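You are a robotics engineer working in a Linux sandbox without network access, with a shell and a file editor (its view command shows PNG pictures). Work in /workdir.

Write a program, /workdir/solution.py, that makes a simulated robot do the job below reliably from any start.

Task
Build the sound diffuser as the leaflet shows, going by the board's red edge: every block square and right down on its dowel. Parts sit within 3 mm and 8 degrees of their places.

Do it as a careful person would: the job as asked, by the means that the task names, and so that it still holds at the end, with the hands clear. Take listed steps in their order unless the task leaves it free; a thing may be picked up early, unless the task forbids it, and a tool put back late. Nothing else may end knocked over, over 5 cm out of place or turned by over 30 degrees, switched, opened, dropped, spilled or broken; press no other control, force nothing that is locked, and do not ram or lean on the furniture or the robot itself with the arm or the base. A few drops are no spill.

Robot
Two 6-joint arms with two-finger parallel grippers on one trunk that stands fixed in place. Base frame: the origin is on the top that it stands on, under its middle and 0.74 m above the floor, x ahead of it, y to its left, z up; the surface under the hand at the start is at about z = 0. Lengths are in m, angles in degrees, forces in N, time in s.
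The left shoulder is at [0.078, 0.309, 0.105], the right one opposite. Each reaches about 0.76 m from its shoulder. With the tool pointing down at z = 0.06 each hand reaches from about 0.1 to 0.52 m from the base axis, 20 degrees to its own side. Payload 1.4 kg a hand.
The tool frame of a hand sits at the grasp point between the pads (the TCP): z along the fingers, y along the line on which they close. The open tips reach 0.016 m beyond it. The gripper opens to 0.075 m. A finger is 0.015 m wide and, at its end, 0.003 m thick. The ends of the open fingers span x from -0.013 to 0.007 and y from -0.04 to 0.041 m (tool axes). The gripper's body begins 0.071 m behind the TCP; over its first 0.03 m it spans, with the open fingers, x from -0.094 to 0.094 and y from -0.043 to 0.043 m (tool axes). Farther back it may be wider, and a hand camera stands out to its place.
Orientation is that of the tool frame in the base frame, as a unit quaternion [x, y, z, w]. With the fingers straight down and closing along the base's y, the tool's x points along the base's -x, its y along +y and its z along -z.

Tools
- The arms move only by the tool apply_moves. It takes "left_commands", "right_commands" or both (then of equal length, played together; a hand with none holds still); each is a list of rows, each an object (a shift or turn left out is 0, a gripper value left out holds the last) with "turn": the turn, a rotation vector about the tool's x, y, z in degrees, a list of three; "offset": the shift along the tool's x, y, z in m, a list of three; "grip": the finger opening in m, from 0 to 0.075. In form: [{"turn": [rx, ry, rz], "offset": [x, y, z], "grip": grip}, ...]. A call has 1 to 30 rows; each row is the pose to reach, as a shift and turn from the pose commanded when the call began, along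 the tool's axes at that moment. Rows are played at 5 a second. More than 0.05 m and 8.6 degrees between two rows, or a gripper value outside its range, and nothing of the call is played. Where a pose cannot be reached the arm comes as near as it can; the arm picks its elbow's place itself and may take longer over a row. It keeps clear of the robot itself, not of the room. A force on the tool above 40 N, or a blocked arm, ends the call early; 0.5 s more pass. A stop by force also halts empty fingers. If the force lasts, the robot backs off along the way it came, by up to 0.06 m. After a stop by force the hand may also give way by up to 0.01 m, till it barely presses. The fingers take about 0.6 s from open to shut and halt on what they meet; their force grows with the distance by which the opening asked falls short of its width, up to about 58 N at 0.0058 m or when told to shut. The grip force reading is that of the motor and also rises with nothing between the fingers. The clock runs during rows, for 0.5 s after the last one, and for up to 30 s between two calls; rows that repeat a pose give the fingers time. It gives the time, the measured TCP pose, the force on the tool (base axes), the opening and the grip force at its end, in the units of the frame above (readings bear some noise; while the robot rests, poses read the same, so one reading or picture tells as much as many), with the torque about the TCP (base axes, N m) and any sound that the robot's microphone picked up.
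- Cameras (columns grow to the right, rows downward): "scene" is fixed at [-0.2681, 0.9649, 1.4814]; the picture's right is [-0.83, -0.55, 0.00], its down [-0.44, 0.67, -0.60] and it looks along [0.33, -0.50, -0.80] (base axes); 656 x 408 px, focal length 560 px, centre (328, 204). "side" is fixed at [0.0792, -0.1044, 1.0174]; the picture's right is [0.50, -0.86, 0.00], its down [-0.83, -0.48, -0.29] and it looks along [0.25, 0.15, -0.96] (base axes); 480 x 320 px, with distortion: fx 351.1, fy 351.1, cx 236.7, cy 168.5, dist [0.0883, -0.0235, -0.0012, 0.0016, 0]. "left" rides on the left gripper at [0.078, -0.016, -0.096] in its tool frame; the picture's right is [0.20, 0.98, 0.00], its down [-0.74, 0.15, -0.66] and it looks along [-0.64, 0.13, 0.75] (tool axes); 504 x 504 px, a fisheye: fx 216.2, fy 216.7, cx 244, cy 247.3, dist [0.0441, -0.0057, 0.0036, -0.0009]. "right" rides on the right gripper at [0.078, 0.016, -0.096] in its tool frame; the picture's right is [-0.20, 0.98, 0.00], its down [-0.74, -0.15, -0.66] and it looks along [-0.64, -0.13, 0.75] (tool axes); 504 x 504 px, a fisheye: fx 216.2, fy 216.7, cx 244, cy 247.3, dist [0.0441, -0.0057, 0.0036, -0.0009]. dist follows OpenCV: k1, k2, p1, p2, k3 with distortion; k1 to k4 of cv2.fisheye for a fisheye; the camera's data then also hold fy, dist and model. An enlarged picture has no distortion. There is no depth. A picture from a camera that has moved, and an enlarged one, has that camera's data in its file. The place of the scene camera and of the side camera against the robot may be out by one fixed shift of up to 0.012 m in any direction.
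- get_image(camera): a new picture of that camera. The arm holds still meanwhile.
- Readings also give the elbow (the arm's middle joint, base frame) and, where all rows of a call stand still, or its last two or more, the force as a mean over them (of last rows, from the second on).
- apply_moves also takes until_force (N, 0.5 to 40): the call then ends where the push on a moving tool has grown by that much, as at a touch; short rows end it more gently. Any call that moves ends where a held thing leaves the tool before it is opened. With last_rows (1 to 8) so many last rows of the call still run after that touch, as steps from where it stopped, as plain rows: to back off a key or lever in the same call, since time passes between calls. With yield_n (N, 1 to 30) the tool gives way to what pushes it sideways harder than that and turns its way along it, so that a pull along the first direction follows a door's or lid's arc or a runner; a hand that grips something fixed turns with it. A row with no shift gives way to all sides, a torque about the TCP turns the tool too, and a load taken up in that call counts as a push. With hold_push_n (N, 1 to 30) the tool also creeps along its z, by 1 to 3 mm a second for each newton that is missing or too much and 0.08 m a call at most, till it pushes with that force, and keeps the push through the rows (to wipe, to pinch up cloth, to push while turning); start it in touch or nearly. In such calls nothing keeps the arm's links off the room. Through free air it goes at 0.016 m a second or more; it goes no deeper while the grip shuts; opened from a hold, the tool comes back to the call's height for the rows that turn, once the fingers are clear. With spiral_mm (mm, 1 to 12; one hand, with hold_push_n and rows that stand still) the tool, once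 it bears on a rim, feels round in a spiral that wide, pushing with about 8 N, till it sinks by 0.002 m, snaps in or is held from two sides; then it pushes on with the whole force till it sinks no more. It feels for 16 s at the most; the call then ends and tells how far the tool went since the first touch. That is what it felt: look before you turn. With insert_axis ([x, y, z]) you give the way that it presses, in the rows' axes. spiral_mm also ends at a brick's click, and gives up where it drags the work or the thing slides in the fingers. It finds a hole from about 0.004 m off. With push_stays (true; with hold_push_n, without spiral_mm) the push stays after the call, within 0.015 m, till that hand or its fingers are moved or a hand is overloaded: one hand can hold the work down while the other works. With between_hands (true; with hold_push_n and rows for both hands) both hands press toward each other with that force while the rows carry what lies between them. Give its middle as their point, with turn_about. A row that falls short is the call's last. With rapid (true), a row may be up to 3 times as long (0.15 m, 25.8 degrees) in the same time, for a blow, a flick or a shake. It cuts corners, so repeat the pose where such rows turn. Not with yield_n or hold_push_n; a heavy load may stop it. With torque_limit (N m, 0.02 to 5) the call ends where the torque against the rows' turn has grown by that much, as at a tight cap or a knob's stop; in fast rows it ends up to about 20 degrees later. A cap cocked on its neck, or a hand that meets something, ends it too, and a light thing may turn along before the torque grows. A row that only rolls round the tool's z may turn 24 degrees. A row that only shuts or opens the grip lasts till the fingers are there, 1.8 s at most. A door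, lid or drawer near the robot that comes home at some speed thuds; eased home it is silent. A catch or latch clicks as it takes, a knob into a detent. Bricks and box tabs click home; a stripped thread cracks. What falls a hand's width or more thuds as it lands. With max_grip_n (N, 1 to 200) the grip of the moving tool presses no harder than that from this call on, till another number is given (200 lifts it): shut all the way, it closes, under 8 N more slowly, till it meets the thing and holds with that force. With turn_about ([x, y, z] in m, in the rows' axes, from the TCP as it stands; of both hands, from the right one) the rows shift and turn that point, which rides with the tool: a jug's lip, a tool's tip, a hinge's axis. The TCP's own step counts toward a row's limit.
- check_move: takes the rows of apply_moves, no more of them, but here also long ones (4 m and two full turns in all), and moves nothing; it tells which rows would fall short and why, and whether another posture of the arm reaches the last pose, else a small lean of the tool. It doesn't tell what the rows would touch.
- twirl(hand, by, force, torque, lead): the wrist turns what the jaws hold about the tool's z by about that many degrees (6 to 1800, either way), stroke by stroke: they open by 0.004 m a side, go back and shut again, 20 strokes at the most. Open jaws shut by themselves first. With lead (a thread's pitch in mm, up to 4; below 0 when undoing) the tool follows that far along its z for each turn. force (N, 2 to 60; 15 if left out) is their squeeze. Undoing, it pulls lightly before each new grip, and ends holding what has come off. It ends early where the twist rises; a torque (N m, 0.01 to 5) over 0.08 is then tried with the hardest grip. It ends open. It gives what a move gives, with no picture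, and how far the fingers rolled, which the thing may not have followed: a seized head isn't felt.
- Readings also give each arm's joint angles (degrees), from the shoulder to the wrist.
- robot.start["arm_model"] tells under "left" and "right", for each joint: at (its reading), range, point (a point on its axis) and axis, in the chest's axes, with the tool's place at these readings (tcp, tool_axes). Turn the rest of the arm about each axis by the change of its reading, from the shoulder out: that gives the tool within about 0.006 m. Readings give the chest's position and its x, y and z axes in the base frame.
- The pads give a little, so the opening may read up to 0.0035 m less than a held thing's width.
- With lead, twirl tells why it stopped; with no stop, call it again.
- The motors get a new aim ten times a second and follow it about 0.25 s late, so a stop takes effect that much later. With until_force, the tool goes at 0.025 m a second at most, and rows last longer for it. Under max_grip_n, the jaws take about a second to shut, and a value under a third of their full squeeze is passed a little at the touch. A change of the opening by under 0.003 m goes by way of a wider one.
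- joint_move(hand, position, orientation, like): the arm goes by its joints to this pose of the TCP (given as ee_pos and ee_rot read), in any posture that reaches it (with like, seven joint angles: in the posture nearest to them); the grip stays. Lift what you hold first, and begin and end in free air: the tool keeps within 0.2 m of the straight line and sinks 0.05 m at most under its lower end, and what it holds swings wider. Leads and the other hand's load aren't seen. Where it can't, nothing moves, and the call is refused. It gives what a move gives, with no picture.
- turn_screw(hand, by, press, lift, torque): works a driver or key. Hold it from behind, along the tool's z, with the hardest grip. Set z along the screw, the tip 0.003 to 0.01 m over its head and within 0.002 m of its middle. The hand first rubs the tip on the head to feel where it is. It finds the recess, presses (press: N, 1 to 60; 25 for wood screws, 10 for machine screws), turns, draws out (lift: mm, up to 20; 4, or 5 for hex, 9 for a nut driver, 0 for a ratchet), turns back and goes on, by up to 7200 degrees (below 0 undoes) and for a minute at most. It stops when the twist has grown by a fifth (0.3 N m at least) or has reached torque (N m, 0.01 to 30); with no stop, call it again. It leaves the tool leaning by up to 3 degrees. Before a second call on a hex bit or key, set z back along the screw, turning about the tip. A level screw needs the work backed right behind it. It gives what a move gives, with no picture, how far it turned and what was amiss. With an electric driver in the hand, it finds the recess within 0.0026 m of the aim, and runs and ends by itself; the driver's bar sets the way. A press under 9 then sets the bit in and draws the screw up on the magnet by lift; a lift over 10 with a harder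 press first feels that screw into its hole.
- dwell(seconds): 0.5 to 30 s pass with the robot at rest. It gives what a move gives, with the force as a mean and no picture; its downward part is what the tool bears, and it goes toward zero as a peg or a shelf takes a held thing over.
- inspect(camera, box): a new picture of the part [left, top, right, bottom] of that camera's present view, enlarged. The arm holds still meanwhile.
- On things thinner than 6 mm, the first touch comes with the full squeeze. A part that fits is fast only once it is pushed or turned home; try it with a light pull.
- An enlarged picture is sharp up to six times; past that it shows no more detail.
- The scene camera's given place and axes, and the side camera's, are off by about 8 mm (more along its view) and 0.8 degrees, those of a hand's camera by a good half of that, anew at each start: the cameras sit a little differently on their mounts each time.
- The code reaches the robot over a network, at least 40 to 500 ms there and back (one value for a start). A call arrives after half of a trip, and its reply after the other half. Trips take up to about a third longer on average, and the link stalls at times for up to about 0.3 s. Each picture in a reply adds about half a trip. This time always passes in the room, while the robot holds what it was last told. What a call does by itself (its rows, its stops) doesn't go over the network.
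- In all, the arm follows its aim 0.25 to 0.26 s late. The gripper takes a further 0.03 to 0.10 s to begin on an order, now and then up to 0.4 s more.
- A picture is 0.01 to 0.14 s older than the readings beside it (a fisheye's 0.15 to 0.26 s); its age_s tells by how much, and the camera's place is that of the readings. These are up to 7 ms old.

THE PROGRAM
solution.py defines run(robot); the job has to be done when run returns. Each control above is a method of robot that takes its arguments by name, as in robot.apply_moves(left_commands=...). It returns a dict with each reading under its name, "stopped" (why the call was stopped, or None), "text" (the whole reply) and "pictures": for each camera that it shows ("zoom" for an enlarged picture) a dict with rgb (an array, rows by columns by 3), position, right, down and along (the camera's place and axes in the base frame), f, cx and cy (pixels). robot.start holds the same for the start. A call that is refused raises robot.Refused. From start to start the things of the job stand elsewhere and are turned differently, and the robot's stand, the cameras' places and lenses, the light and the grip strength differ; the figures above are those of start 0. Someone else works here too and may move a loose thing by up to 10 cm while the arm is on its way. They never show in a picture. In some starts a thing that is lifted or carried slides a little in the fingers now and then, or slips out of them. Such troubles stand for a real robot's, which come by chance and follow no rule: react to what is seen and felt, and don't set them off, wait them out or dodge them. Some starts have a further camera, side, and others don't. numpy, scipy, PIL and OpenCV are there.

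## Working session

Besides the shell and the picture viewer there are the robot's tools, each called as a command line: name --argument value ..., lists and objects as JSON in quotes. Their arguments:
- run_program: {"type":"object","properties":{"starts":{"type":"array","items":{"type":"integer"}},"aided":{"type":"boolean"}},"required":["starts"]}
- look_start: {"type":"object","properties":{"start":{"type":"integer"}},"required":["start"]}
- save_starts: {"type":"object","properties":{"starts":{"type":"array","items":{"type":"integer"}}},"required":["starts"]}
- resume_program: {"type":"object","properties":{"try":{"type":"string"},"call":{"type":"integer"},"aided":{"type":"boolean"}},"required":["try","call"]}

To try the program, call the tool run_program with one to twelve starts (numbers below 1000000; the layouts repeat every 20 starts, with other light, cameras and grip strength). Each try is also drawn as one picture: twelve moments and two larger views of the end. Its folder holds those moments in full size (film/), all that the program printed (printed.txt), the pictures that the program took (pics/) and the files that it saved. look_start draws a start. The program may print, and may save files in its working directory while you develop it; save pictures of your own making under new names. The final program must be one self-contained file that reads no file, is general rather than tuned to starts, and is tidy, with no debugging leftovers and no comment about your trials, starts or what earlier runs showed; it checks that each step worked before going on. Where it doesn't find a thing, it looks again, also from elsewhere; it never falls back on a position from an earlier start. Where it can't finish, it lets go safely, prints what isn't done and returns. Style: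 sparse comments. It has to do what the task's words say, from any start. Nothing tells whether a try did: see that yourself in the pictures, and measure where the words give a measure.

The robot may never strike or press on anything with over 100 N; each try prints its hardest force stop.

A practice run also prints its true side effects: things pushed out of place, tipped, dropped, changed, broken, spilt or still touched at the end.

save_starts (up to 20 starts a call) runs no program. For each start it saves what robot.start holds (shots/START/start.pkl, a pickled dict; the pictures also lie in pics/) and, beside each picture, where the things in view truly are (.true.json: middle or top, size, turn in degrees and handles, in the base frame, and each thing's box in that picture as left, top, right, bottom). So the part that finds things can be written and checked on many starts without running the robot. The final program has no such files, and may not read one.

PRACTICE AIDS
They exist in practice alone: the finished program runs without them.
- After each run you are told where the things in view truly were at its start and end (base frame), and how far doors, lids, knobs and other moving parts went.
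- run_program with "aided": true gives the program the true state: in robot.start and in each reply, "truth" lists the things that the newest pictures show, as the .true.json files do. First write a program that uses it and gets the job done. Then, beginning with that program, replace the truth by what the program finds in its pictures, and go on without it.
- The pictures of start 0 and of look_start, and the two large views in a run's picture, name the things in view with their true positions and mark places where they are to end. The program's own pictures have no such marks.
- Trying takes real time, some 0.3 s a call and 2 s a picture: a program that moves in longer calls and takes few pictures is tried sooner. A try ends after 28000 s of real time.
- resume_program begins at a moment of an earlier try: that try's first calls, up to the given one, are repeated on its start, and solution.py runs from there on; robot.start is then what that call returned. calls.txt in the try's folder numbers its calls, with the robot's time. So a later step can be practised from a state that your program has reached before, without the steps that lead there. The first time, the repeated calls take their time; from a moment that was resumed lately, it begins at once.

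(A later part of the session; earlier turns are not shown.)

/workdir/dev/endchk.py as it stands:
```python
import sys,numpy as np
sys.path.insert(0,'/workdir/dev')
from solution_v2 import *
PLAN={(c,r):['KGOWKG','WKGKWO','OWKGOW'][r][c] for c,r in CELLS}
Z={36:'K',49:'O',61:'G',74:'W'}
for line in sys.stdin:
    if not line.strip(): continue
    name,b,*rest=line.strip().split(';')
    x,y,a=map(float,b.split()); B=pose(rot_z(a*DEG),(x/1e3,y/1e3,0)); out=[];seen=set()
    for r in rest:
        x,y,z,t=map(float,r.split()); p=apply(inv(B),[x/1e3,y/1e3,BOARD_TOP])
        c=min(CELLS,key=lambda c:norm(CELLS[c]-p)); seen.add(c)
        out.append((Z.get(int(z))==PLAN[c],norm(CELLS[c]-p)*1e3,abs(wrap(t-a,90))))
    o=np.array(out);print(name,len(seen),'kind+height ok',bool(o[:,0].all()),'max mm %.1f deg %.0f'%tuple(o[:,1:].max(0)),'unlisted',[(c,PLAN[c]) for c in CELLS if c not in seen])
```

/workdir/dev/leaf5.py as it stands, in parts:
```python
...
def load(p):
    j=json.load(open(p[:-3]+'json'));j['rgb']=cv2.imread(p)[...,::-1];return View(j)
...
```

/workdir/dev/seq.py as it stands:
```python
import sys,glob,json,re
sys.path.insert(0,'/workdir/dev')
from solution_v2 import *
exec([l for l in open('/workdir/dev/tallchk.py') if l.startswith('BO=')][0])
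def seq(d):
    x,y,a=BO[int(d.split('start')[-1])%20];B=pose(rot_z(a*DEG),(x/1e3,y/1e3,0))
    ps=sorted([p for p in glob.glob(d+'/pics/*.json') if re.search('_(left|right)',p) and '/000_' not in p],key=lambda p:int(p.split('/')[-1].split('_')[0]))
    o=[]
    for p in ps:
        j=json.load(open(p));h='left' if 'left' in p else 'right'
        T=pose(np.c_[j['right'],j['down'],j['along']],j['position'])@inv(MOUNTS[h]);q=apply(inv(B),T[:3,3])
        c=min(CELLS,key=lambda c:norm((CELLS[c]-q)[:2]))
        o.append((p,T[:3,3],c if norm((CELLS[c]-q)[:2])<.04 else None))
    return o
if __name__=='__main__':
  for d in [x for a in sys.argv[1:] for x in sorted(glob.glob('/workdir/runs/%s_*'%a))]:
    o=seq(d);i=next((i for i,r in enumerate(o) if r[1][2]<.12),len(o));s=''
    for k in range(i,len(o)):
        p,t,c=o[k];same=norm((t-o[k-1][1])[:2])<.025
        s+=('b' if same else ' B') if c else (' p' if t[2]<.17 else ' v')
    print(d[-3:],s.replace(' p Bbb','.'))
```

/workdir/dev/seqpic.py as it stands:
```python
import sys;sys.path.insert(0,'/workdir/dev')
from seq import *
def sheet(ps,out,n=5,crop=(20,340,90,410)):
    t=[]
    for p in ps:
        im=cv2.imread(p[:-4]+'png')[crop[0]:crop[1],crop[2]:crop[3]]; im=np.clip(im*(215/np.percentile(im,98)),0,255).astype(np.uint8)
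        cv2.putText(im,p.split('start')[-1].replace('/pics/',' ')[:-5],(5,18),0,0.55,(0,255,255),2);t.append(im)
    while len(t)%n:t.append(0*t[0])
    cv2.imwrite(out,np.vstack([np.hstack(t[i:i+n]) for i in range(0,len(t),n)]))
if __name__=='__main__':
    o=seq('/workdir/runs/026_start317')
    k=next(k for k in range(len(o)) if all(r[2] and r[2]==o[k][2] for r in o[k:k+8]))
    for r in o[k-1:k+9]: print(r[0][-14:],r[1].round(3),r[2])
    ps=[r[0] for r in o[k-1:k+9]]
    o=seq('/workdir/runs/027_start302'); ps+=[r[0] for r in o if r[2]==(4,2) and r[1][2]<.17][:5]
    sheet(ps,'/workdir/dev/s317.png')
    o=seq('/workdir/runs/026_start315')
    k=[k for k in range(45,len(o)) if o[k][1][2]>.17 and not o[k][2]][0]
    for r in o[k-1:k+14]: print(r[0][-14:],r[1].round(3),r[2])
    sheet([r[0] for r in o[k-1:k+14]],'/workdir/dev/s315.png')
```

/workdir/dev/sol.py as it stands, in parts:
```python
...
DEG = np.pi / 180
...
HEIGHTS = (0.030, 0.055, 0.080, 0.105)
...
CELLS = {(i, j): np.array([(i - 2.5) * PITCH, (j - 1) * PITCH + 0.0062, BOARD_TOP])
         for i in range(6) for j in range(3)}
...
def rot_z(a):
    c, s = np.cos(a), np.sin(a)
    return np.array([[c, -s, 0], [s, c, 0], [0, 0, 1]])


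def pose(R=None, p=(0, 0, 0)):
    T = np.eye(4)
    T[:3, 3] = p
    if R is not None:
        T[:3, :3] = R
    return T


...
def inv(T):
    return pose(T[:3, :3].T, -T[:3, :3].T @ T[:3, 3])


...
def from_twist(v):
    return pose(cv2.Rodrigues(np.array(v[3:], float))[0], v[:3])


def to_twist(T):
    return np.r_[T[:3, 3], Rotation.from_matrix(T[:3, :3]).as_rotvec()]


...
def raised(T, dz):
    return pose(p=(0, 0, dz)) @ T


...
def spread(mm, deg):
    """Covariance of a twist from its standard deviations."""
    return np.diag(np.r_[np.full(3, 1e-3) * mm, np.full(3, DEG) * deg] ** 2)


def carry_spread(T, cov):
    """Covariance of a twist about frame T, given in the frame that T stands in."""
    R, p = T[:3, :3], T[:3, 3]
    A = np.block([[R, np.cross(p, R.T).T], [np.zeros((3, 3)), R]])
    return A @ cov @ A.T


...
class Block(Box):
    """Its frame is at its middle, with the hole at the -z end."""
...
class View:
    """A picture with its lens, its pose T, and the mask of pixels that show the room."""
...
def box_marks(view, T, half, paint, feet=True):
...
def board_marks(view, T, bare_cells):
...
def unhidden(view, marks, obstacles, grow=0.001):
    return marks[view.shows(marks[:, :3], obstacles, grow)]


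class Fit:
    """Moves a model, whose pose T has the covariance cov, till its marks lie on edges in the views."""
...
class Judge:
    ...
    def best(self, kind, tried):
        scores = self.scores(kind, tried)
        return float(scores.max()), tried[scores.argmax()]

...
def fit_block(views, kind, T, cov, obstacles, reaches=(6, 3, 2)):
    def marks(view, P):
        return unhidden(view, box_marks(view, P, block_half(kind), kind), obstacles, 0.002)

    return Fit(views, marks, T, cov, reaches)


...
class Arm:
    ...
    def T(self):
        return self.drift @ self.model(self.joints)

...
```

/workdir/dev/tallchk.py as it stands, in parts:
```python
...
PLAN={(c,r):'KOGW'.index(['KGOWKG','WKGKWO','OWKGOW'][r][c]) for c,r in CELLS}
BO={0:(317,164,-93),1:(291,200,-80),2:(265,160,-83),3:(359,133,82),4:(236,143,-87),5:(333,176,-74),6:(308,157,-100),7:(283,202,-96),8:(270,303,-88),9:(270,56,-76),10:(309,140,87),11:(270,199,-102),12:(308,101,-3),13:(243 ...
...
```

View /workdir/dev/s.png

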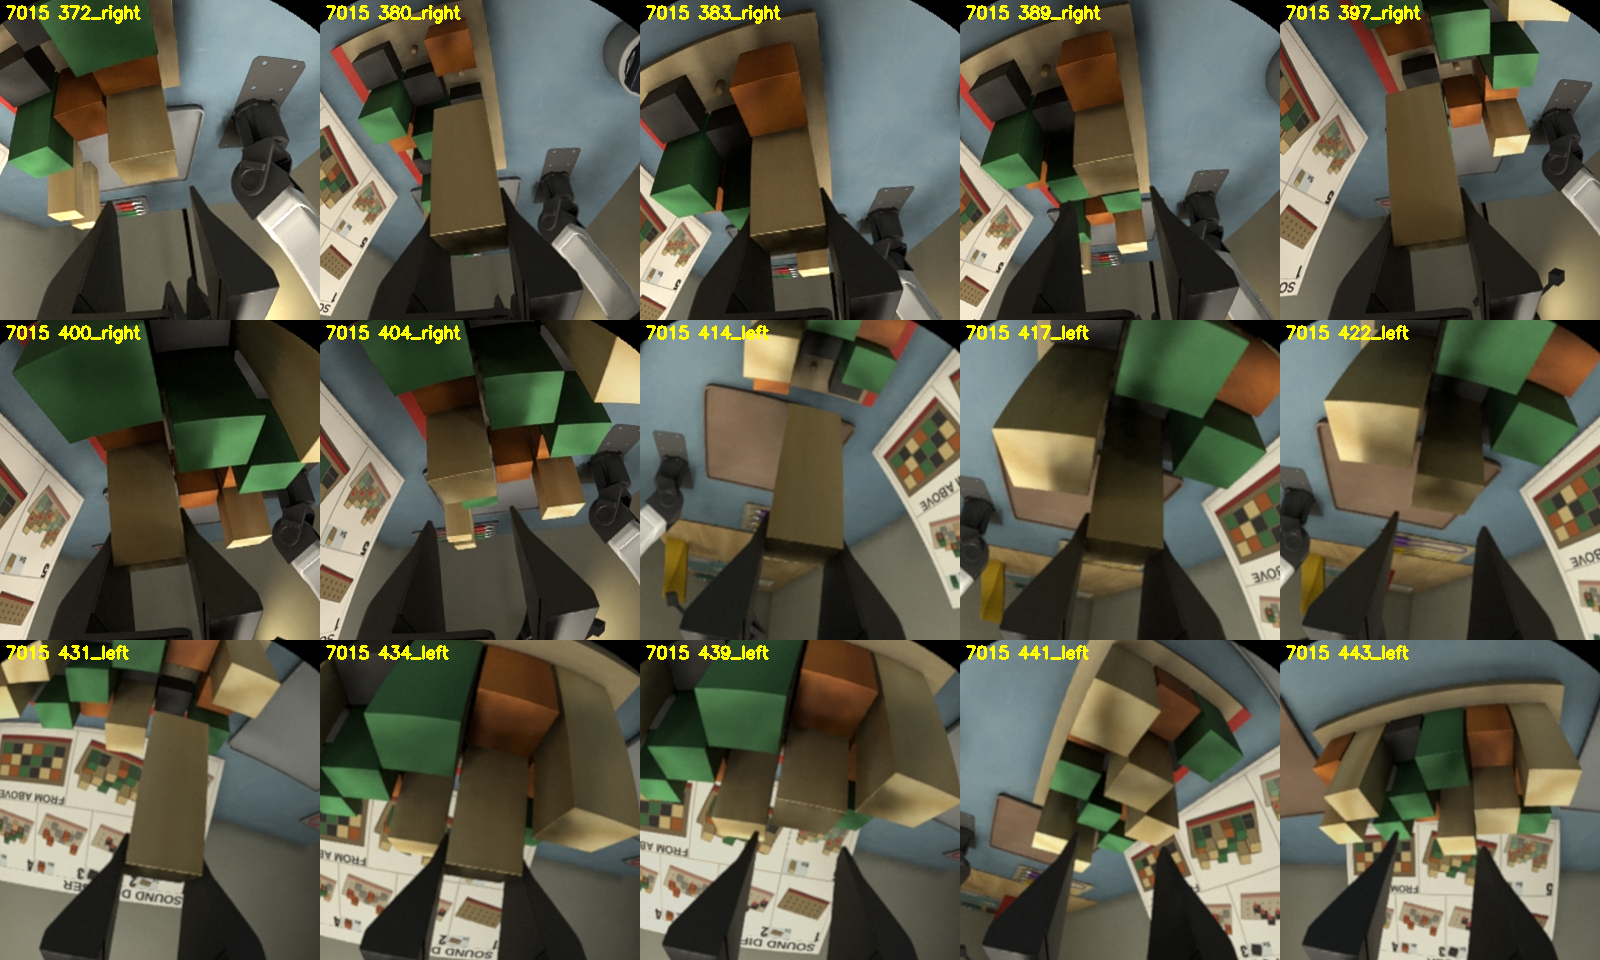

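```bash
cd /workdir && cat > dev/j2.py <<'E'
import sys;sys.path.insert(0,'/workdir/dev')
sys.argv=sys.argv[:1]
from seqpic import sheet,seq
from tallchk import *
o=seq('/workdir/runs/043_start7011')
sheet([r[0] for r in o[57:63]],'/workdir/dev/s.png',3,(0,504,0,504))
x,y,a=BO[15];B=pose(rot_z(a*DEG),(x/1e3,y/1e3,0))
for name,absent in (('431_left',[(4,1)]),('397_right',[(4,1),(0,1),(3,0)]),('372_right',[(4,1),(0,1),(3,0),(1,2)])):
    p='/workdir/runs/043_start7015/pics/%s.png'%name
    def blocks(T): return {c:Block(k,T@pose(p=CELLS[c]+[0,0,HEIGHTS[k]/2])) for c,k in PLAN.items() if c not in absent}
    def marks(v,T):
        bs=list(blocks(T).values())
        return np.vstack([unhidden(v,board_marks(v,T,[]),bs)]+[unhidden(v,box_marks(v,b.T,b.half,b.kind,False),[o for o in bs if o is not b]) for b in bs])
    j=json.load(open(p[:-3]+'json'));j['rgb']=cv2.imread(p)[...,::-1];v=View(j)
    rng=np.random.default_rng(0);best=None
    for i in range(40):
        T0=v.T@from_twist(rng.normal(0,1,6)*np.r_[[.006]*3,[2.5*DEG]*3]*(i>0))@inv(v.T)@B
        f=Fit([v],marks,T0,carry_spread(inv(T0)@v.T,spread(10,4)),(20,12,6,3,2))
        if not best or f.support>best.support: best=f
    v.T=B@inv(best.T)@v.T
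    bs=blocks(B);b=bs[(4,0)]
    f=max((fit_block([v],b.kind,raised(b.T,dz),spread((2,2,4),(1,1,6)),[q for q in bs.values() if q is not b],(8,4,2)) for dz in (0,.007,.014)),key=lambda f:f.support)
    t=to_twist(inv(b.T)@f.T);print(name,round(best.support,2),round(f.support,2),(t[:3]*1e3).round(1),(t[3:]/DEG).round(1))
E
python3 dev/j2.py; sed -n 205,232p runs/043_start7011/calls.txt | cut -c1-220
```

```text
431_left 0.88 1.0 [-0.2 -1.1 -1.7] [-0.5 -0.  -0.4]
397_right 0.83 0.74 [ 0.6 -0.1 -0.7] [-0.  -0.3 -0.6]
372_right 0.98 1.0 [ 0.2  0.  -0. ] [-0.3 -0.1  0.4]
205 398.8 s apply_moves
206 399.1 s get_image
207 401.1 s apply_moves
208 404.1 s apply_moves
209 404.4 s get_image
210 406.9 s apply_moves
211 408.5 s apply_moves
212 409.9 s apply_moves
213 414.9 s apply_moves
214 419.2 s apply_moves
215 419.5 s get_image
216 422.8 s apply_moves
217 423.1 s get_image
218 429.5 s apply_moves
219 429.8 s get_image
220 431.1 s apply_moves
221 433.0 s apply_moves
222 434.1 s apply_moves
223 435.3 s apply_moves
224 439.8 s apply_moves
225 440.0 s get_image
226 441.5 s apply_moves
227 443.8 s apply_moves
228 444.1 s get_image
229 445.3 s apply_moves
230 447.8 s apply_moves
231 448.9 s apply_moves
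232 450.5 s apply_moves
```

View /workdir/dev/s.png

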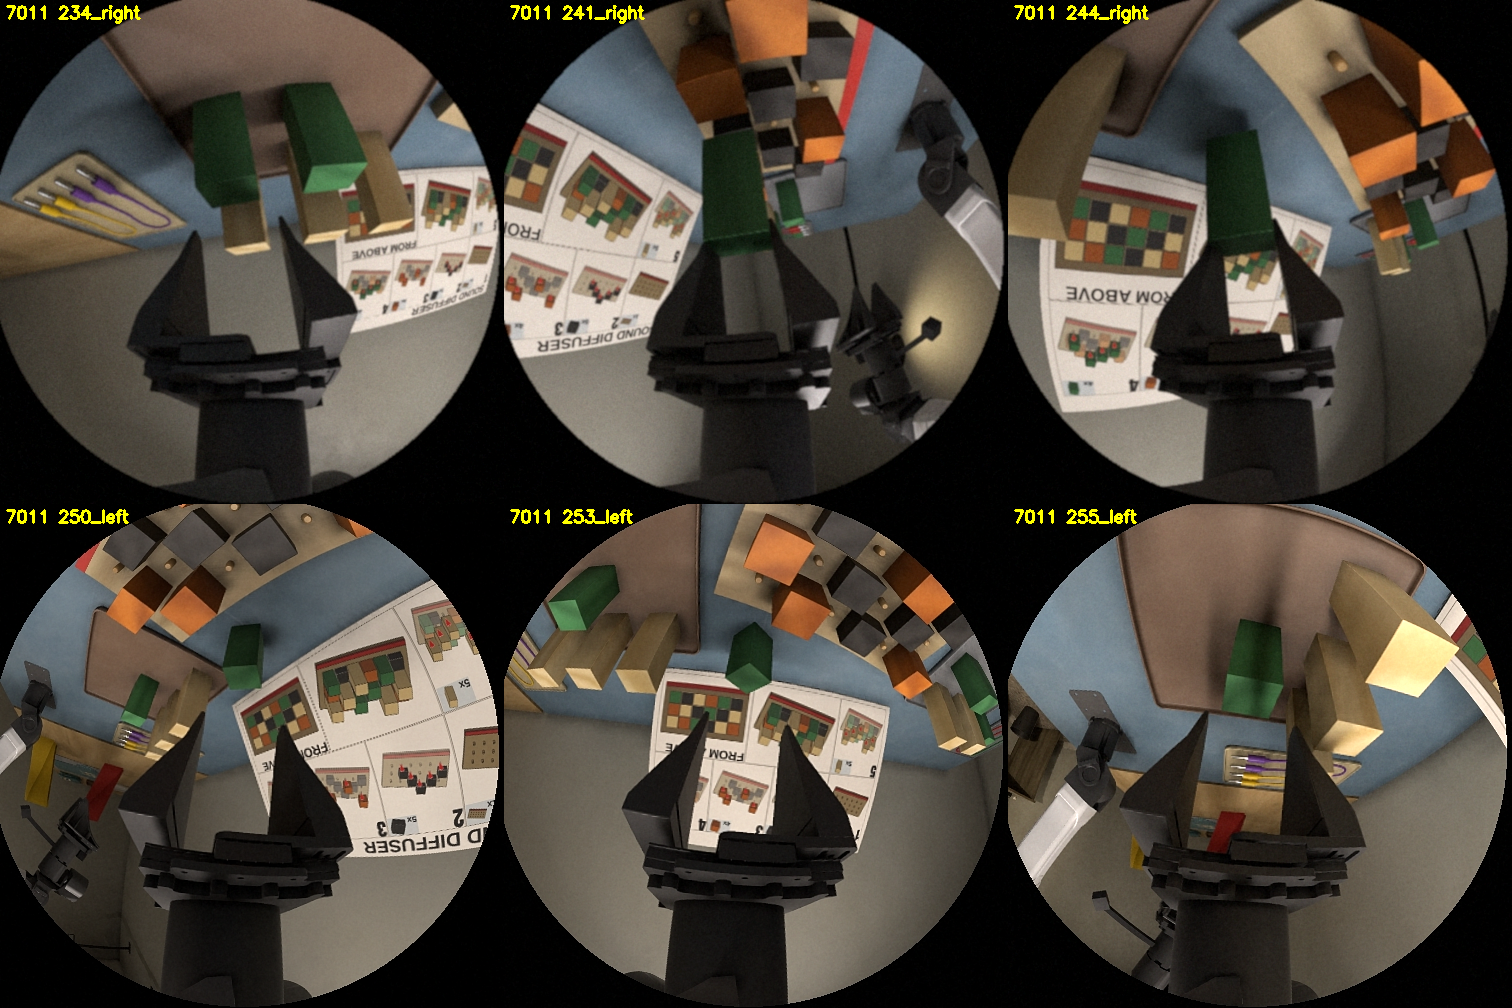

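```bash
cd /workdir && python3 dev/endchk.py <<'E'
7000;317 164 -93;322 143 36 87;287 268 36 -92;365 182 36 -95;279 105 36 -2;326 225 36 -93;318 62 49 -3;361 100 49 -92;368 264 49 -93;283 187 49 -92;363 142 61 -3;324 185 61 -92;277 63 61 88;285 228 61 -93;320 102 74 -3;367 224 74 -93
7001;291 200 -80;238 295 36 100;286 262 36 10;301 181 36 -170;267 133 36 10;333 229 36 -80;315 100 49 10;348 148 49 -170;319 309 49 -80;253 214 49 -80;293 221 61 -80;341 188 61 -80;275 93 61 -80;246 255 61 -80;260 174 74 -80;308 141 74 -80
7002;265 160 -83;218 258 36 97;263 222 36 7;273 141 36 -173;237 95 36 7;309 186 36 -83;282 59 49 8;319 104 49 -83;228 176 49 6;300 268 49 -83;314 145 61 6;268 181 61 -83;242 55 61 -83;223 217 61 -83;259 263 74 7;323 63 74 -173
7003;359 133 82;380 27 36 172;402 189 36 -8;345 73 36 -97;310 119 36 -8;356 154 36 -98;299 38 49 -7;321 200 49 -97;391 108 49 82;367 235 49 -98;386 67 61 172;408 230 61 -97;315 160 61 -7;351 114 61 -98;397 149 74 83;362 195 74 -98
7004;236 143 -87;243 123 36 -178;239 205 36 2;282 166 36 -178;204 80 36 3;196 244 36 -177;200 162 49 3;286 84 49 -177;246 41 49 3;278 248 49 -87;206 39 61 -87;241 164 61 -87;284 125 61 92;199 203 61 -88;281 206 74 3;238 245 74 -87
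7005;333 176 -74;344 158 36 -164;271 265 36 106;372 209 36 -74;316 108 36 -74;322 237 36 -74;367 80 49 -74;395 130 49 -74;350 287 49 -74;294 186 49 -74;333 197 61 16;383 169 61 -164;327 68 61 -74;283 226 61 -74;355 119 74 16;305 147 74 -164
7006;308 157 -100;311 136 36 170;292 264 36 -10;358 169 36 -100;263 102 36 -9;325 217 36 -100;344 89 49 -100;277 183 49 -100;297 55 49 -9;372 250 49 -100;256 62 61 -10;318 177 61 -100;351 129 61 -10;284 224 61 -100;332 258 74 -10;304 96 74 -100
7007;283 202 -96;241 145 36 173;296 263 36 -6;286 181 36 174;259 308 36 173;332 218 36 -96;278 100 49 174;323 136 49 84;340 299 49 -96;250 227 49 -96;291 222 61 -96;237 104 61 174;327 177 61 -96;254 268 61 -96;336 259 74 -6;282 141 74 -97
7008;270 303 -88;231 404 36 -177;277 283 36 3;237 240 36 -178;316 325 36 -88;273 365 36 -87;319 243 49 2;234 322 49 3;313 407 49 -88;280 201 49 -87;233 363 61 -87;239 200 61 -88;275 324 61 -88;317 285 61 -88;321 203 74 -88;279 242 74 -87
7009;270 56 -76;260 117 36 -166;251 -12 36 -76;281 38 36 -166;211 147 36 14;311 88 36 -165;301 -42 49 15;291 167 49 -76;331 9 49 -76;231 67 49 -165;221 108 61 14;320 48 61 -165;261 -51 61 -76;271 78 61 -165;241 28 74 -76;251 157 74 -166
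7010;309 140 87;340 36 36 177;347 200 36 -3;301 80 36 -93;261 123 36 -3;305 161 36 -92;257 40 49 -3;265 204 49 -93;344 118 49 -3;309 243 49 -92;342 77 61 -3;349 241 61 -93;264 163 61 -3;303 121 61 -93;268 245 74 -3;307 202 74 -93
7011;270 199 -102;258 307 36 -12;289 257 36 -12;272 177 36 168;222 146 36 -13;320 209 36 -102;254 98 49 -13;240 226 49 168;338 289 49 -103;303 129 49 -102;280 218 61 -12;312 169 61 -102;214 107 61 -12;250 267 61 -102;329 249 74 -12;263 137 74 -102
7012;308 101 -3;367 63 36 -93;247 110 36 -3;329 106 36 -93;204 72 36 -4;290 149 36 -93;209 154 49 -3;411 101 49 -3;286 67 49 177;372 145 49 -93;409 61 61 -3;331 147 61 -93;288 108 61 -3;245 69 61 -93;250 152 74 -3;370 103 74 -93
7013;243 178 -98;222 284 36 -98;257 238 36 -8;246 156 36 172;199 121 36 -8;292 191 36 -97;235 75 49 -8;281 110 49 172;303 272 49 -98;211 203 49 -98;217 243 61 -8;251 197 61 -98;287 151 61 172;194 81 61 -98;298 232 74 -8;263 279 74 -98
7014;305 189 180;285 184 36 180;408 224 36 0;244 225 36 -91;326 142 36 -1;367 183 36 -90;203 184 49 0;407 141 49 -89;244 143 49 0;326 224 49 -90;285 143 61 0;367 224 61 -90;203 225 61 0;326 184 61 -90;244 184 74 0;285 225 74 -90
7015;274 94 96;275 33 36 -84;320 -4 36 97;230 69 36 6;266 114 36 96;239 -13 49 -84;311 78 49 -84;221 150 49 6;258 196 49 -84;316 37 61 6;298 200 61 -84;225 110 61 7;271 74 61 -84;307 118 74 6;262 155 74 -84;234 28 74 7
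7016;285 146 163;290 95 36 -107;393 149 36 -17;342 122 36 -107;263 146 36 -17;236 197 36 -107;185 170 49 -17;369 71 49 -106;212 119 49 -17;314 173 49 -17;197 210 61 -17;354 161 61 -107;302 134 61 -17;251 107 61 -107;224 158 74 -17;275 185 74 -107
7017;320 150 -98;277 95 36 171;335 210 36 -8;323 129 36 -98;301 256 36 -9;370 164 36 -98;311 48 49 -8;358 82 49 -98;289 175 49 172;382 245 49 -98;329 169 61 82;271 54 61 81;364 123 61 -9;295 216 61 82;317 88 74 -8;376 204 74 -99
7018;210 196 -90;215 258 36 91;257 217 36 1;174 298 36 91;175 134 36 1;216 176 36 -89;217 94 49 1;257 135 49 -179;256 299 49 -89;175 216 49 -89;176 93 61 1;174 258 61 -89;257 176 61 1;216 217 61 -89;215 299 74 0;216 135 74 -90
7019;324 147 -94;329 126 36 -93;297 252 36 -3;373 164 36 -94;285 88 36 -4;335 208 36 -94;323 45 49 -4;367 83 49 -93;379 246 49 -94;291 170 49 -94;332 167 61 86;294 211 61 -94;282 47 61 -94;370 123 61 -94;326 86 74 -4;376 205 74 -94
E
cmp solution.py runs/043_start7019/solution.py && echo same; python3 -m pyflakes solution.py 2>&1 | head; grep -nE "open\(|imwrite|imread|pickle|truth|dbg|debug|np\.(save|load)|import |print\(" solution.py; grep -c "#" solution.py
```

```text
7000 15 kind+height ok True max mm 1.5 deg 2 unlisted [((0, 1), 'W'), ((3, 0), 'W'), ((5, 2), 'W')]
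7001 15 kind+height ok True max mm 1.1 deg 0 unlisted [((0, 1), 'W'), ((1, 2), 'W'), ((5, 2), 'W')]
7002 15 kind+height ok True max mm 1.7 deg 1 unlisted [((1, 2), 'W'), ((3, 0), 'W'), ((4, 1), 'W')]
7003 15 kind+height ok True max mm 1.1 deg 1 unlisted [((0, 1), 'W'), ((1, 2), 'W'), ((5, 2), 'W')]
7004 15 kind+height ok True max mm 1.6 deg 1 unlisted [((3, 0), 'W'), ((4, 1), 'W'), ((5, 2), 'W')]
7005 15 kind+height ok True max mm 1.1 deg 0 unlisted [((0, 1), 'W'), ((1, 2), 'W'), ((5, 2), 'W')]
7006 15 kind+height ok True max mm 1.1 deg 1 unlisted [((1, 2), 'W'), ((3, 0), 'W'), ((5, 2), 'W')]
7007 15 kind+height ok True max mm 1.5 deg 1 unlisted [((0, 1), 'W'), ((3, 0), 'W'), ((5, 2), 'W')]
7008 15 kind+height ok True max mm 1.2 deg 1 unlisted [((0, 1), 'W'), ((1, 2), 'W'), ((3, 0), 'W')]
7009 15 kind+height ok True max mm 1.3 deg 1 unlisted [((1, 2), 'W'), ((4, 1), 'W'), ((5, 2), 'W')]
7010 15 kind+height ok True max mm 1.8 deg 1 unlisted [((0, 1), 'W'), ((1, 2), 'W'), ((3, 0), 'W')]
7011 15 kind+height ok True max mm 1.4 deg 1 unlisted [((0, 1), 'W'), ((3, 0), 'W'), ((5, 2), 'W')]
7012 15 kind+height ok True max mm 1.1 deg 1 unlisted [((0, 1), 'W'), ((3, 0), 'W'), ((5, 2), 'W')]
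7013 15 kind+height ok True max mm 1.4 deg 1 unlisted [((3, 0), 'W'), ((4, 1), 'W'), ((5, 2), 'W')]
7014 15 kind+height ok True max mm 1.3 deg 1 unlisted [((0, 1), 'W'), ((1, 2), 'W'), ((5, 2), 'W')]
7015 15 kind+height ok True max mm 1.5 deg 1 unlisted [((0, 1), 'W'), ((4, 0), 'K'), ((5, 2), 'W')]
7016 15 kind+height ok True max mm 0.8 deg 1 unlisted [((0, 1), 'W'), ((1, 2), 'W'), ((5, 2), 'W')]
7017 15 kind+height ok True max mm 1.2 deg 1 unlisted [((0, 1), 'W'), ((3, 0), 'W'), ((5, 2), 'W')]
7018 15 kind+height ok True max mm 1.3 deg 1 unlisted [((1, 2), 'W'), ((3, 0), 'W'), ((5, 2), 'W')]
7019 15 kind+height ok True max mm 0.8 deg 1 unlisted [((0, 1), 'W'), ((3, 0), 'W'), ((5, 2), 'W')]
same
python3.13: No module named pyflakes
2:import functools
3:import itertools
4:from collections import namedtuple
6:import cv2
7:import numpy as np
8:from scipy.ndimage import uniform_filter
9:from scipy.optimize import least_squares
10:from scipy.spatial import cKDTree
11:from scipy.spatial.transform import Rotation
1952:                print(f"The hand is not clear yet: {failure}.")
1960:        print(f"Not done: {failure}. Dowels without their block (column, row from the red edge): {job.open_cells()}")
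27
```

```bash
cd /workdir && python3 - <<'E'
import ast,re,tokenize
src=open('solution.py').read()
t=ast.parse(src)
print(ast.get_docstring(t))
for n in ast.walk(t):
    if isinstance(n,(ast.FunctionDef,ast.ClassDef)):
        d=ast.get_docstring(n)
        if d: print(n.name,':',d.replace('\n',' '))
        if len(re.findall(r'\b'+n.name+r'\b',src))<2 and not n.name.startswith('__'): print('UNUSED',n.name)
for n in t.body:
    if isinstance(n,ast.Assign):
        for x in ast.walk(n.targets[0]):
            if isinstance(x,ast.Name) and len(re.findall(r'\b'+x.id+r'\b',src))<2: print('UNUSED',x.id)
for k in tokenize.generate_tokens(open('solution.py').readline):
    if k.type==tokenize.COMMENT: print(k.start[0],k.string)
E
tail -n 130 solution.py
```

```text
Builds the sound diffuser: reads the leaflet's plan and sets each block on its dowel, shortest first.
poses : Every turn at every place.
in_steps : Poses from the first stop, which is left out, through the others, no farther apart than this.
spread : Covariance of a twist from its standard deviations.
carry_spread : Covariance of a twist about frame T, given in the frame that T stands in.
tool_pose : Fingers down, leaning by tilt toward heading, closing across the heading.
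inverse : Joint angles for a tool pose; beyond reach the elbow comes out past its limit.
Block : Its frame is at its middle, with the hole at the -z end.
sample : The values at these places; an image of bytes reads from 0 to 1.
View : A picture with its lens, its pose T, and the mask of pixels that show the room.
edge_marks : Marks along an edge, one to a row: place, direction, way into the face (all in the room), paint.
Fit : Moves a model, whose pose T has the covariance cov, till its marks lie on edges in the views.
find_bare_board : Best match of a wooden rectangle with a red long edge: (score, pose).
moved_poses : The shifts and turns on the table of a model at T that best fit the paint beside its marks.
pose_evidence : For a block at each pose: sums of edge match, edge weight, paint match and paint weight.
Judge : Scores poses of a block, 0 to 1, by the edges and the paint in some views.
hole_at_top : Above 0 where the block's ends, as far as they are seen, tell that the hole is at its +z end.
standing_candidates : Places where the paint in the views fits an upright block of this kind, best first.
clutter : Points on the table where the views show edges, as of a tray's rim, or that they do not show.
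find_sheet : The place where most of the views show white paper.
sheet_boxes : Picture boxes round the large patches of white paper, largest first.
tiles : Even-coloured parallelograms in a picture: their middles and their two sides.
grow_lattice : Homography from (column, row) of a six by three lattice of tiles to the picture, if every tile is there.
read_plan : The leaflet's view from above: kinds by cell, rows counted from the red edge, and its homography.
leaflet_box : Where the leaflet stands, from the plan on it.
carried_box : A block held at T as a box in the tool's frame, with room for it to slide down.
Trouble : A step did not work.
Arm : Poses are true ones, in the room, unless they are called read or commanded.
calibrate : Fits the arms' errors and the board's pose to sightings (view, board in its camera, covariance).
Scene : Finds the board, the leaflet and the blocks with the hands' cameras and keeps track of them.
hold_for : A block's pose in the frame of a hand that grips it from above.
set_down : A block, turned about as R says, as it would rest on a spot.
entry : At what multiple of each ray the box is met; infinite where it is missed.
lattice : Points through the box; by default its corners.
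resting_frame : The quarter turns of its frame that bring its z nearest to the vertical.
set_balance : Makes a map for each paint: black, orange, green, bare wood and red.
rays : Directions in the room of a fisheye's pixels.
depth : How far each pixel sees before it meets the hand or an obstacle.
outline : Picture outline of the convex body with these corners.
ridges : Edge strength for eight directions of an edge.
edges_near : The three likeliest edges across each point, with the given paint behind them: offsets and weights.
standing : The best upright block within the radius of a point: (score, fit).
anyhow : The best block, turned any way, within the radius of a point: (score, fit), if there is its paint.
clearances : The least gap at each posture of a path round the arm and a box carried in the tool's frame.
within_reach : Joint angles for T, leaned outward as far as the wrist needs and drawn in as far as the elbow needs.
play : Commands these poses one after another and tells why the move was stopped, if it was.
feel : A straight move that ends at a touch.
settle : Goes to T again and again till the given point of the tool is there.
rise : Goes straight up, and leans outward only where the wrist needs it.
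route : The lowest way from the joint angles at the start to T that keeps clear of things, as joint angles.
locate : Sets the pose of a view from this hand, and masks the hand out of it.
match_tint : Corrects the camera's colour cast, also in its past views, so that these colours get this tint.
find_fingers : Learns how the camera sits on the hand from the fingers' outline in the mean of its pictures.
vantage : A pose from which the hand's camera looks down on the point, if there is one.
read_leaflet : Reads the plan from one place after another till two readings agree.
board_vantages : Postures as unlike each other as can be, all with the board in view.
calibrate : Learns each arm's errors and each camera's colour cast from the views of the bare board.
ask_less : In poor light a kind of block may match badly, so each miss makes the tests for it milder.
take_stock : Adds missing blocks that stand in the views, and gives the places that are worth a closer look.
search : Looks round each of these points in turn while blocks are missing.
find_hole : Turns a stray block's frame over if its hole shows at the other end, and tells whether it did.
forget_absent : Strikes off the loose blocks that the views should show and do not.
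sight_board : Finds the board, also if it was moved, and corrects the arm by it; tells whether it was seen.
sight_load : Finds how the block sits in the fingers, also if it slid; tells whether it was seen.
sight_block : Finds a loose block near where it was; tells whether it was seen.
seat : The pose of a block on this cell, square to the board and nearest to the yaw.
rim : How high above the board the things round a cell reach.
merit : How good a tool pose and the straight way up from it are: up to 1, and below 0 if they won't do.
grasps : The grasps on a block that will do, as moves with no goal.
seatings : For each arm, tilt and grip, the best way to set a block of this kind on a cell: (merit, tool pose, cell).
free_spots : Bare places on the table or a tray, roomy and near the given point.
to_spots : Ways to put a gripped block down, tipped over by that angle, best first.
to_upright : The best move that tips a block a quarter turn nearer to upright.
to_better_place : The best move that puts a block down where the next move is a good one.
with_sequel : The best of these moves, each rated together with the move that would follow it.
choose : The next move: fallen blocks are set upright first, then the shortest kind goes on.
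sight : Looks at the board and the load together, and tells whether the load was made out.
check_seat : Whether a block sits square and right down; if not, it counts as loose again.
let_go : Takes the working hand up and, if it holds a block, puts that down on a free place.
inspect_board : Looks the board over and checks each block on it in the view that shows it best.
step : Does the next thing and tells whether the diffuser stands finished.
freeing : The best move that takes a neighbour out of the way.
lower : Between the neighbours, down to the dowel's top.
39 # ---------------------------------------------------------------- geometry
259 # ---------------------------------------------------------------- pictures
311 # Hue tells little in the dark, and black paint looks grey where it glares.
412 # ---------------------------------------------------------------- fitting models to edges
504 # ---------------------------------------------------------------- searching
707 # ---------------------------------------------------------------- the leaflet
817 # ---------------------------------------------------------------- an arm
821 # A finger's outline as its hand's camera sees it; y counts from the pad.
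824 # Balls (x, y, z, radius) that cover a finger and the rest of the hand.
830 # Spread of the arm's errors: its stand, joint zeros, sag at three joints, and the hand's seat.
851 # The last three come of pictures that show too little to compute with.
932 # The robot keeps clear of its own shoulder by its readings.
967 # Rows count from the last command, so this makes the next ones take up part of the lag.
988 # The joints' friction shows as a force, and turns round with the motion.
1128 # ---------------------------------------------------------------- what stands where
1204 # The first look round
1312 # Finding blocks
1395 # Close looks
1468 # ---------------------------------------------------------------- choosing moves
1474 # Tilts of the hand at which a block is taken, and by how much it is then tipped over.
1477 # Shifts at which a block is offered to its dowel, one after another.
1481 # The pads' depth under the upper face, their shift toward an end, the open fingers' play, and how good all that is.
1487 # The block sits in the tool's frame at hold; goal is its pose at the end, on cell or, with none, on the table.
1598 # A cell waits for those that would be hard to reach later.
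1723 # ---------------------------------------------------------------- doing them
1757 # The pads square the block and centre it; only its place and turn in their plane remain.
1786 # The neighbours hide its foot here, so it takes better evidence to believe in a slide.
        seat = self.seat(block.cell, yaw_of(fit.T))
        off = to_twist(inv(seat) @ fit.T)
        if fit.support < 0.6:
            self.blocks.remove(block)
            self.lost_at.append(block.middle)
            return False
        if norm(off[:3]) > 0.0035 or abs(off[5]) > 5 * DEG:
            block.cell, block.T = None, fit.T
            return False
        self.count_as_placed(block, block.cell, seat @ from_twist(off * [0.5, 0.5, 0, 0, 0, 1]))
        return True

    def put_down(self, move):
        arm, block = move.arm, move.block
        arm.travel(raised(move.goal, 0.022) @ inv(arm.hold), self.obstacles())
        if not arm.holds():
            raise Trouble("the block slipped out")
        self.sight_load(arm.look())
        for force in (8, 14):
            arm.feel(raised(move.goal, -0.006) @ inv(arm.hold), 0.0035, force)
            if (arm.T @ arm.hold - move.goal)[2, 3] < 0.004:
                break
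        block.T = pose(move.goal[:3, :3], (arm.T @ arm.hold)[:3, 3] + [0, 0, 0.001])
        arm.grip(opening_for(move))
        arm.load = None
        arm.rise(block.top() + 0.025 - apply(arm.T, PAD)[2])

    def perform(self, move):
        try:
            self.pick(move)
        except Trouble:
            self.missed_grasps.append((move.arm, move.block.T @ inv(move.hold)))
            raise
        if move.cell:
            self.place(move)
        else:
            self.put_down(move)

    def let_go(self):
        """Takes the working hand up and, if it holds a block, puts that down on a free place."""
        arm = self.active
        if arm.load and not arm.holds():
            self.blocks.remove(arm.load)
            self.lost_at.append(arm.T[:3, 3])
            arm.load = None
        if not arm.load and arm.opening < 0.045:
            arm.grip(0.05)
        arm.rise(max(0.03, 0.16 - arm.T[2, 3]))
        if arm.load:
            arm.load.T, things = arm.T @ arm.hold, self.obstacles()
            held = Move(1.0, arm, arm.load, None, None, ANY_GRIPS[0], arm.hold, None, None)
            move = best_move(self.to_spots(held, 0, self.free_spots(things, arm.T[:3, 3], 10), things), 0)
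            if not move:
                raise Trouble("there is no place to put the block down")
            self.put_down(move)

    def inspect_board(self, turns=(-25, 25)):
        """Looks the board over and checks each block on it in the view that shows it best."""
        views = [view for view in self.look_round(self.board[:3, 3], turns) if self.sight_board(view)]
        if not views:
            raise Trouble("the board was not found again")
        for block, cell in itertools.product(self.loose(), self.open_cells()):
            seat = self.seat(cell, yaw_of(block.T))
            off = to_twist(inv(seat) @ block.T)
            if block.kind == self.plan[cell] and norm(off[:3]) < 0.005 and norm(off[3:]) < 6 * DEG:
                self.count_as_placed(block, cell, seat)
        for block in list(self.placed().values()):
            counts = [len(unhidden(view, box_marks(view, block.T, block.half, block.kind), self.resting(block), 0.002))
                      for view in views]
            if max(counts) >= 25:
                self.check_seat(views[np.argmax(counts)], block)

    def recover(self):
        self.let_go()
        points = [p * [1, 1, 0] for p in self.lost_at[::-1]] or [self.active.T[:3, 3] * [1, 1, 0]]
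        if not self.missing():
            points += [block.middle for block in self.forget_absent(self.look_round(points[0]))]
        if self.board_box(1).distance(points[0]) < 0.05:
            for view in self.look_round(self.board[:3, 3], (0,)):
                self.sight_board(view)
        around = [points[0] + 0.14 * rot_z(a)[:, 0] for a in QUARTERS]
        self.search(points + around + [np.array([0.3, y, 0]) for y in np.arange(0.6, -0.4, -0.18)])
        if self.board_box(1).distance(points[0]) < 0.05:
            self.inspect_board()
        self.lost_at = []

    def step(self, after_trouble):
        """Does the next thing and tells whether the diffuser stands finished."""
        if not self.clutter:
            self.survey()
        elif after_trouble or self.lost_at:
            self.recover()
        if self.open_cells():
            self.perform(self.choose())
            return False
        self.inspect_board()
        return not self.open_cells()

    def build(self):
        in_a_row = 0
        for _ in range(90):
            try:
                if self.step(in_a_row > 0):
                    return
                in_a_row = 0
            except FAILURES:
                in_a_row += 1
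                if in_a_row > (6 if self.clutter else 2):
                    raise
        raise Trouble("too much went wrong")

    def finish(self):
        for _ in range(3):
            try:
                if self.clutter and self.open_cells():
                    self.let_go()
                if self.active:
                    self.park(self.active)
                return
            except FAILURES as failure:
                print(f"The hand is not clear yet: {failure}.")


def run(robot):
    job = Job(robot)
    try:
        job.build()
    except FAILURES as failure:
        print(f"Not done: {failure}. Dowels without their block (column, row from the red edge): {job.open_cells()}")
    job.finish()
```

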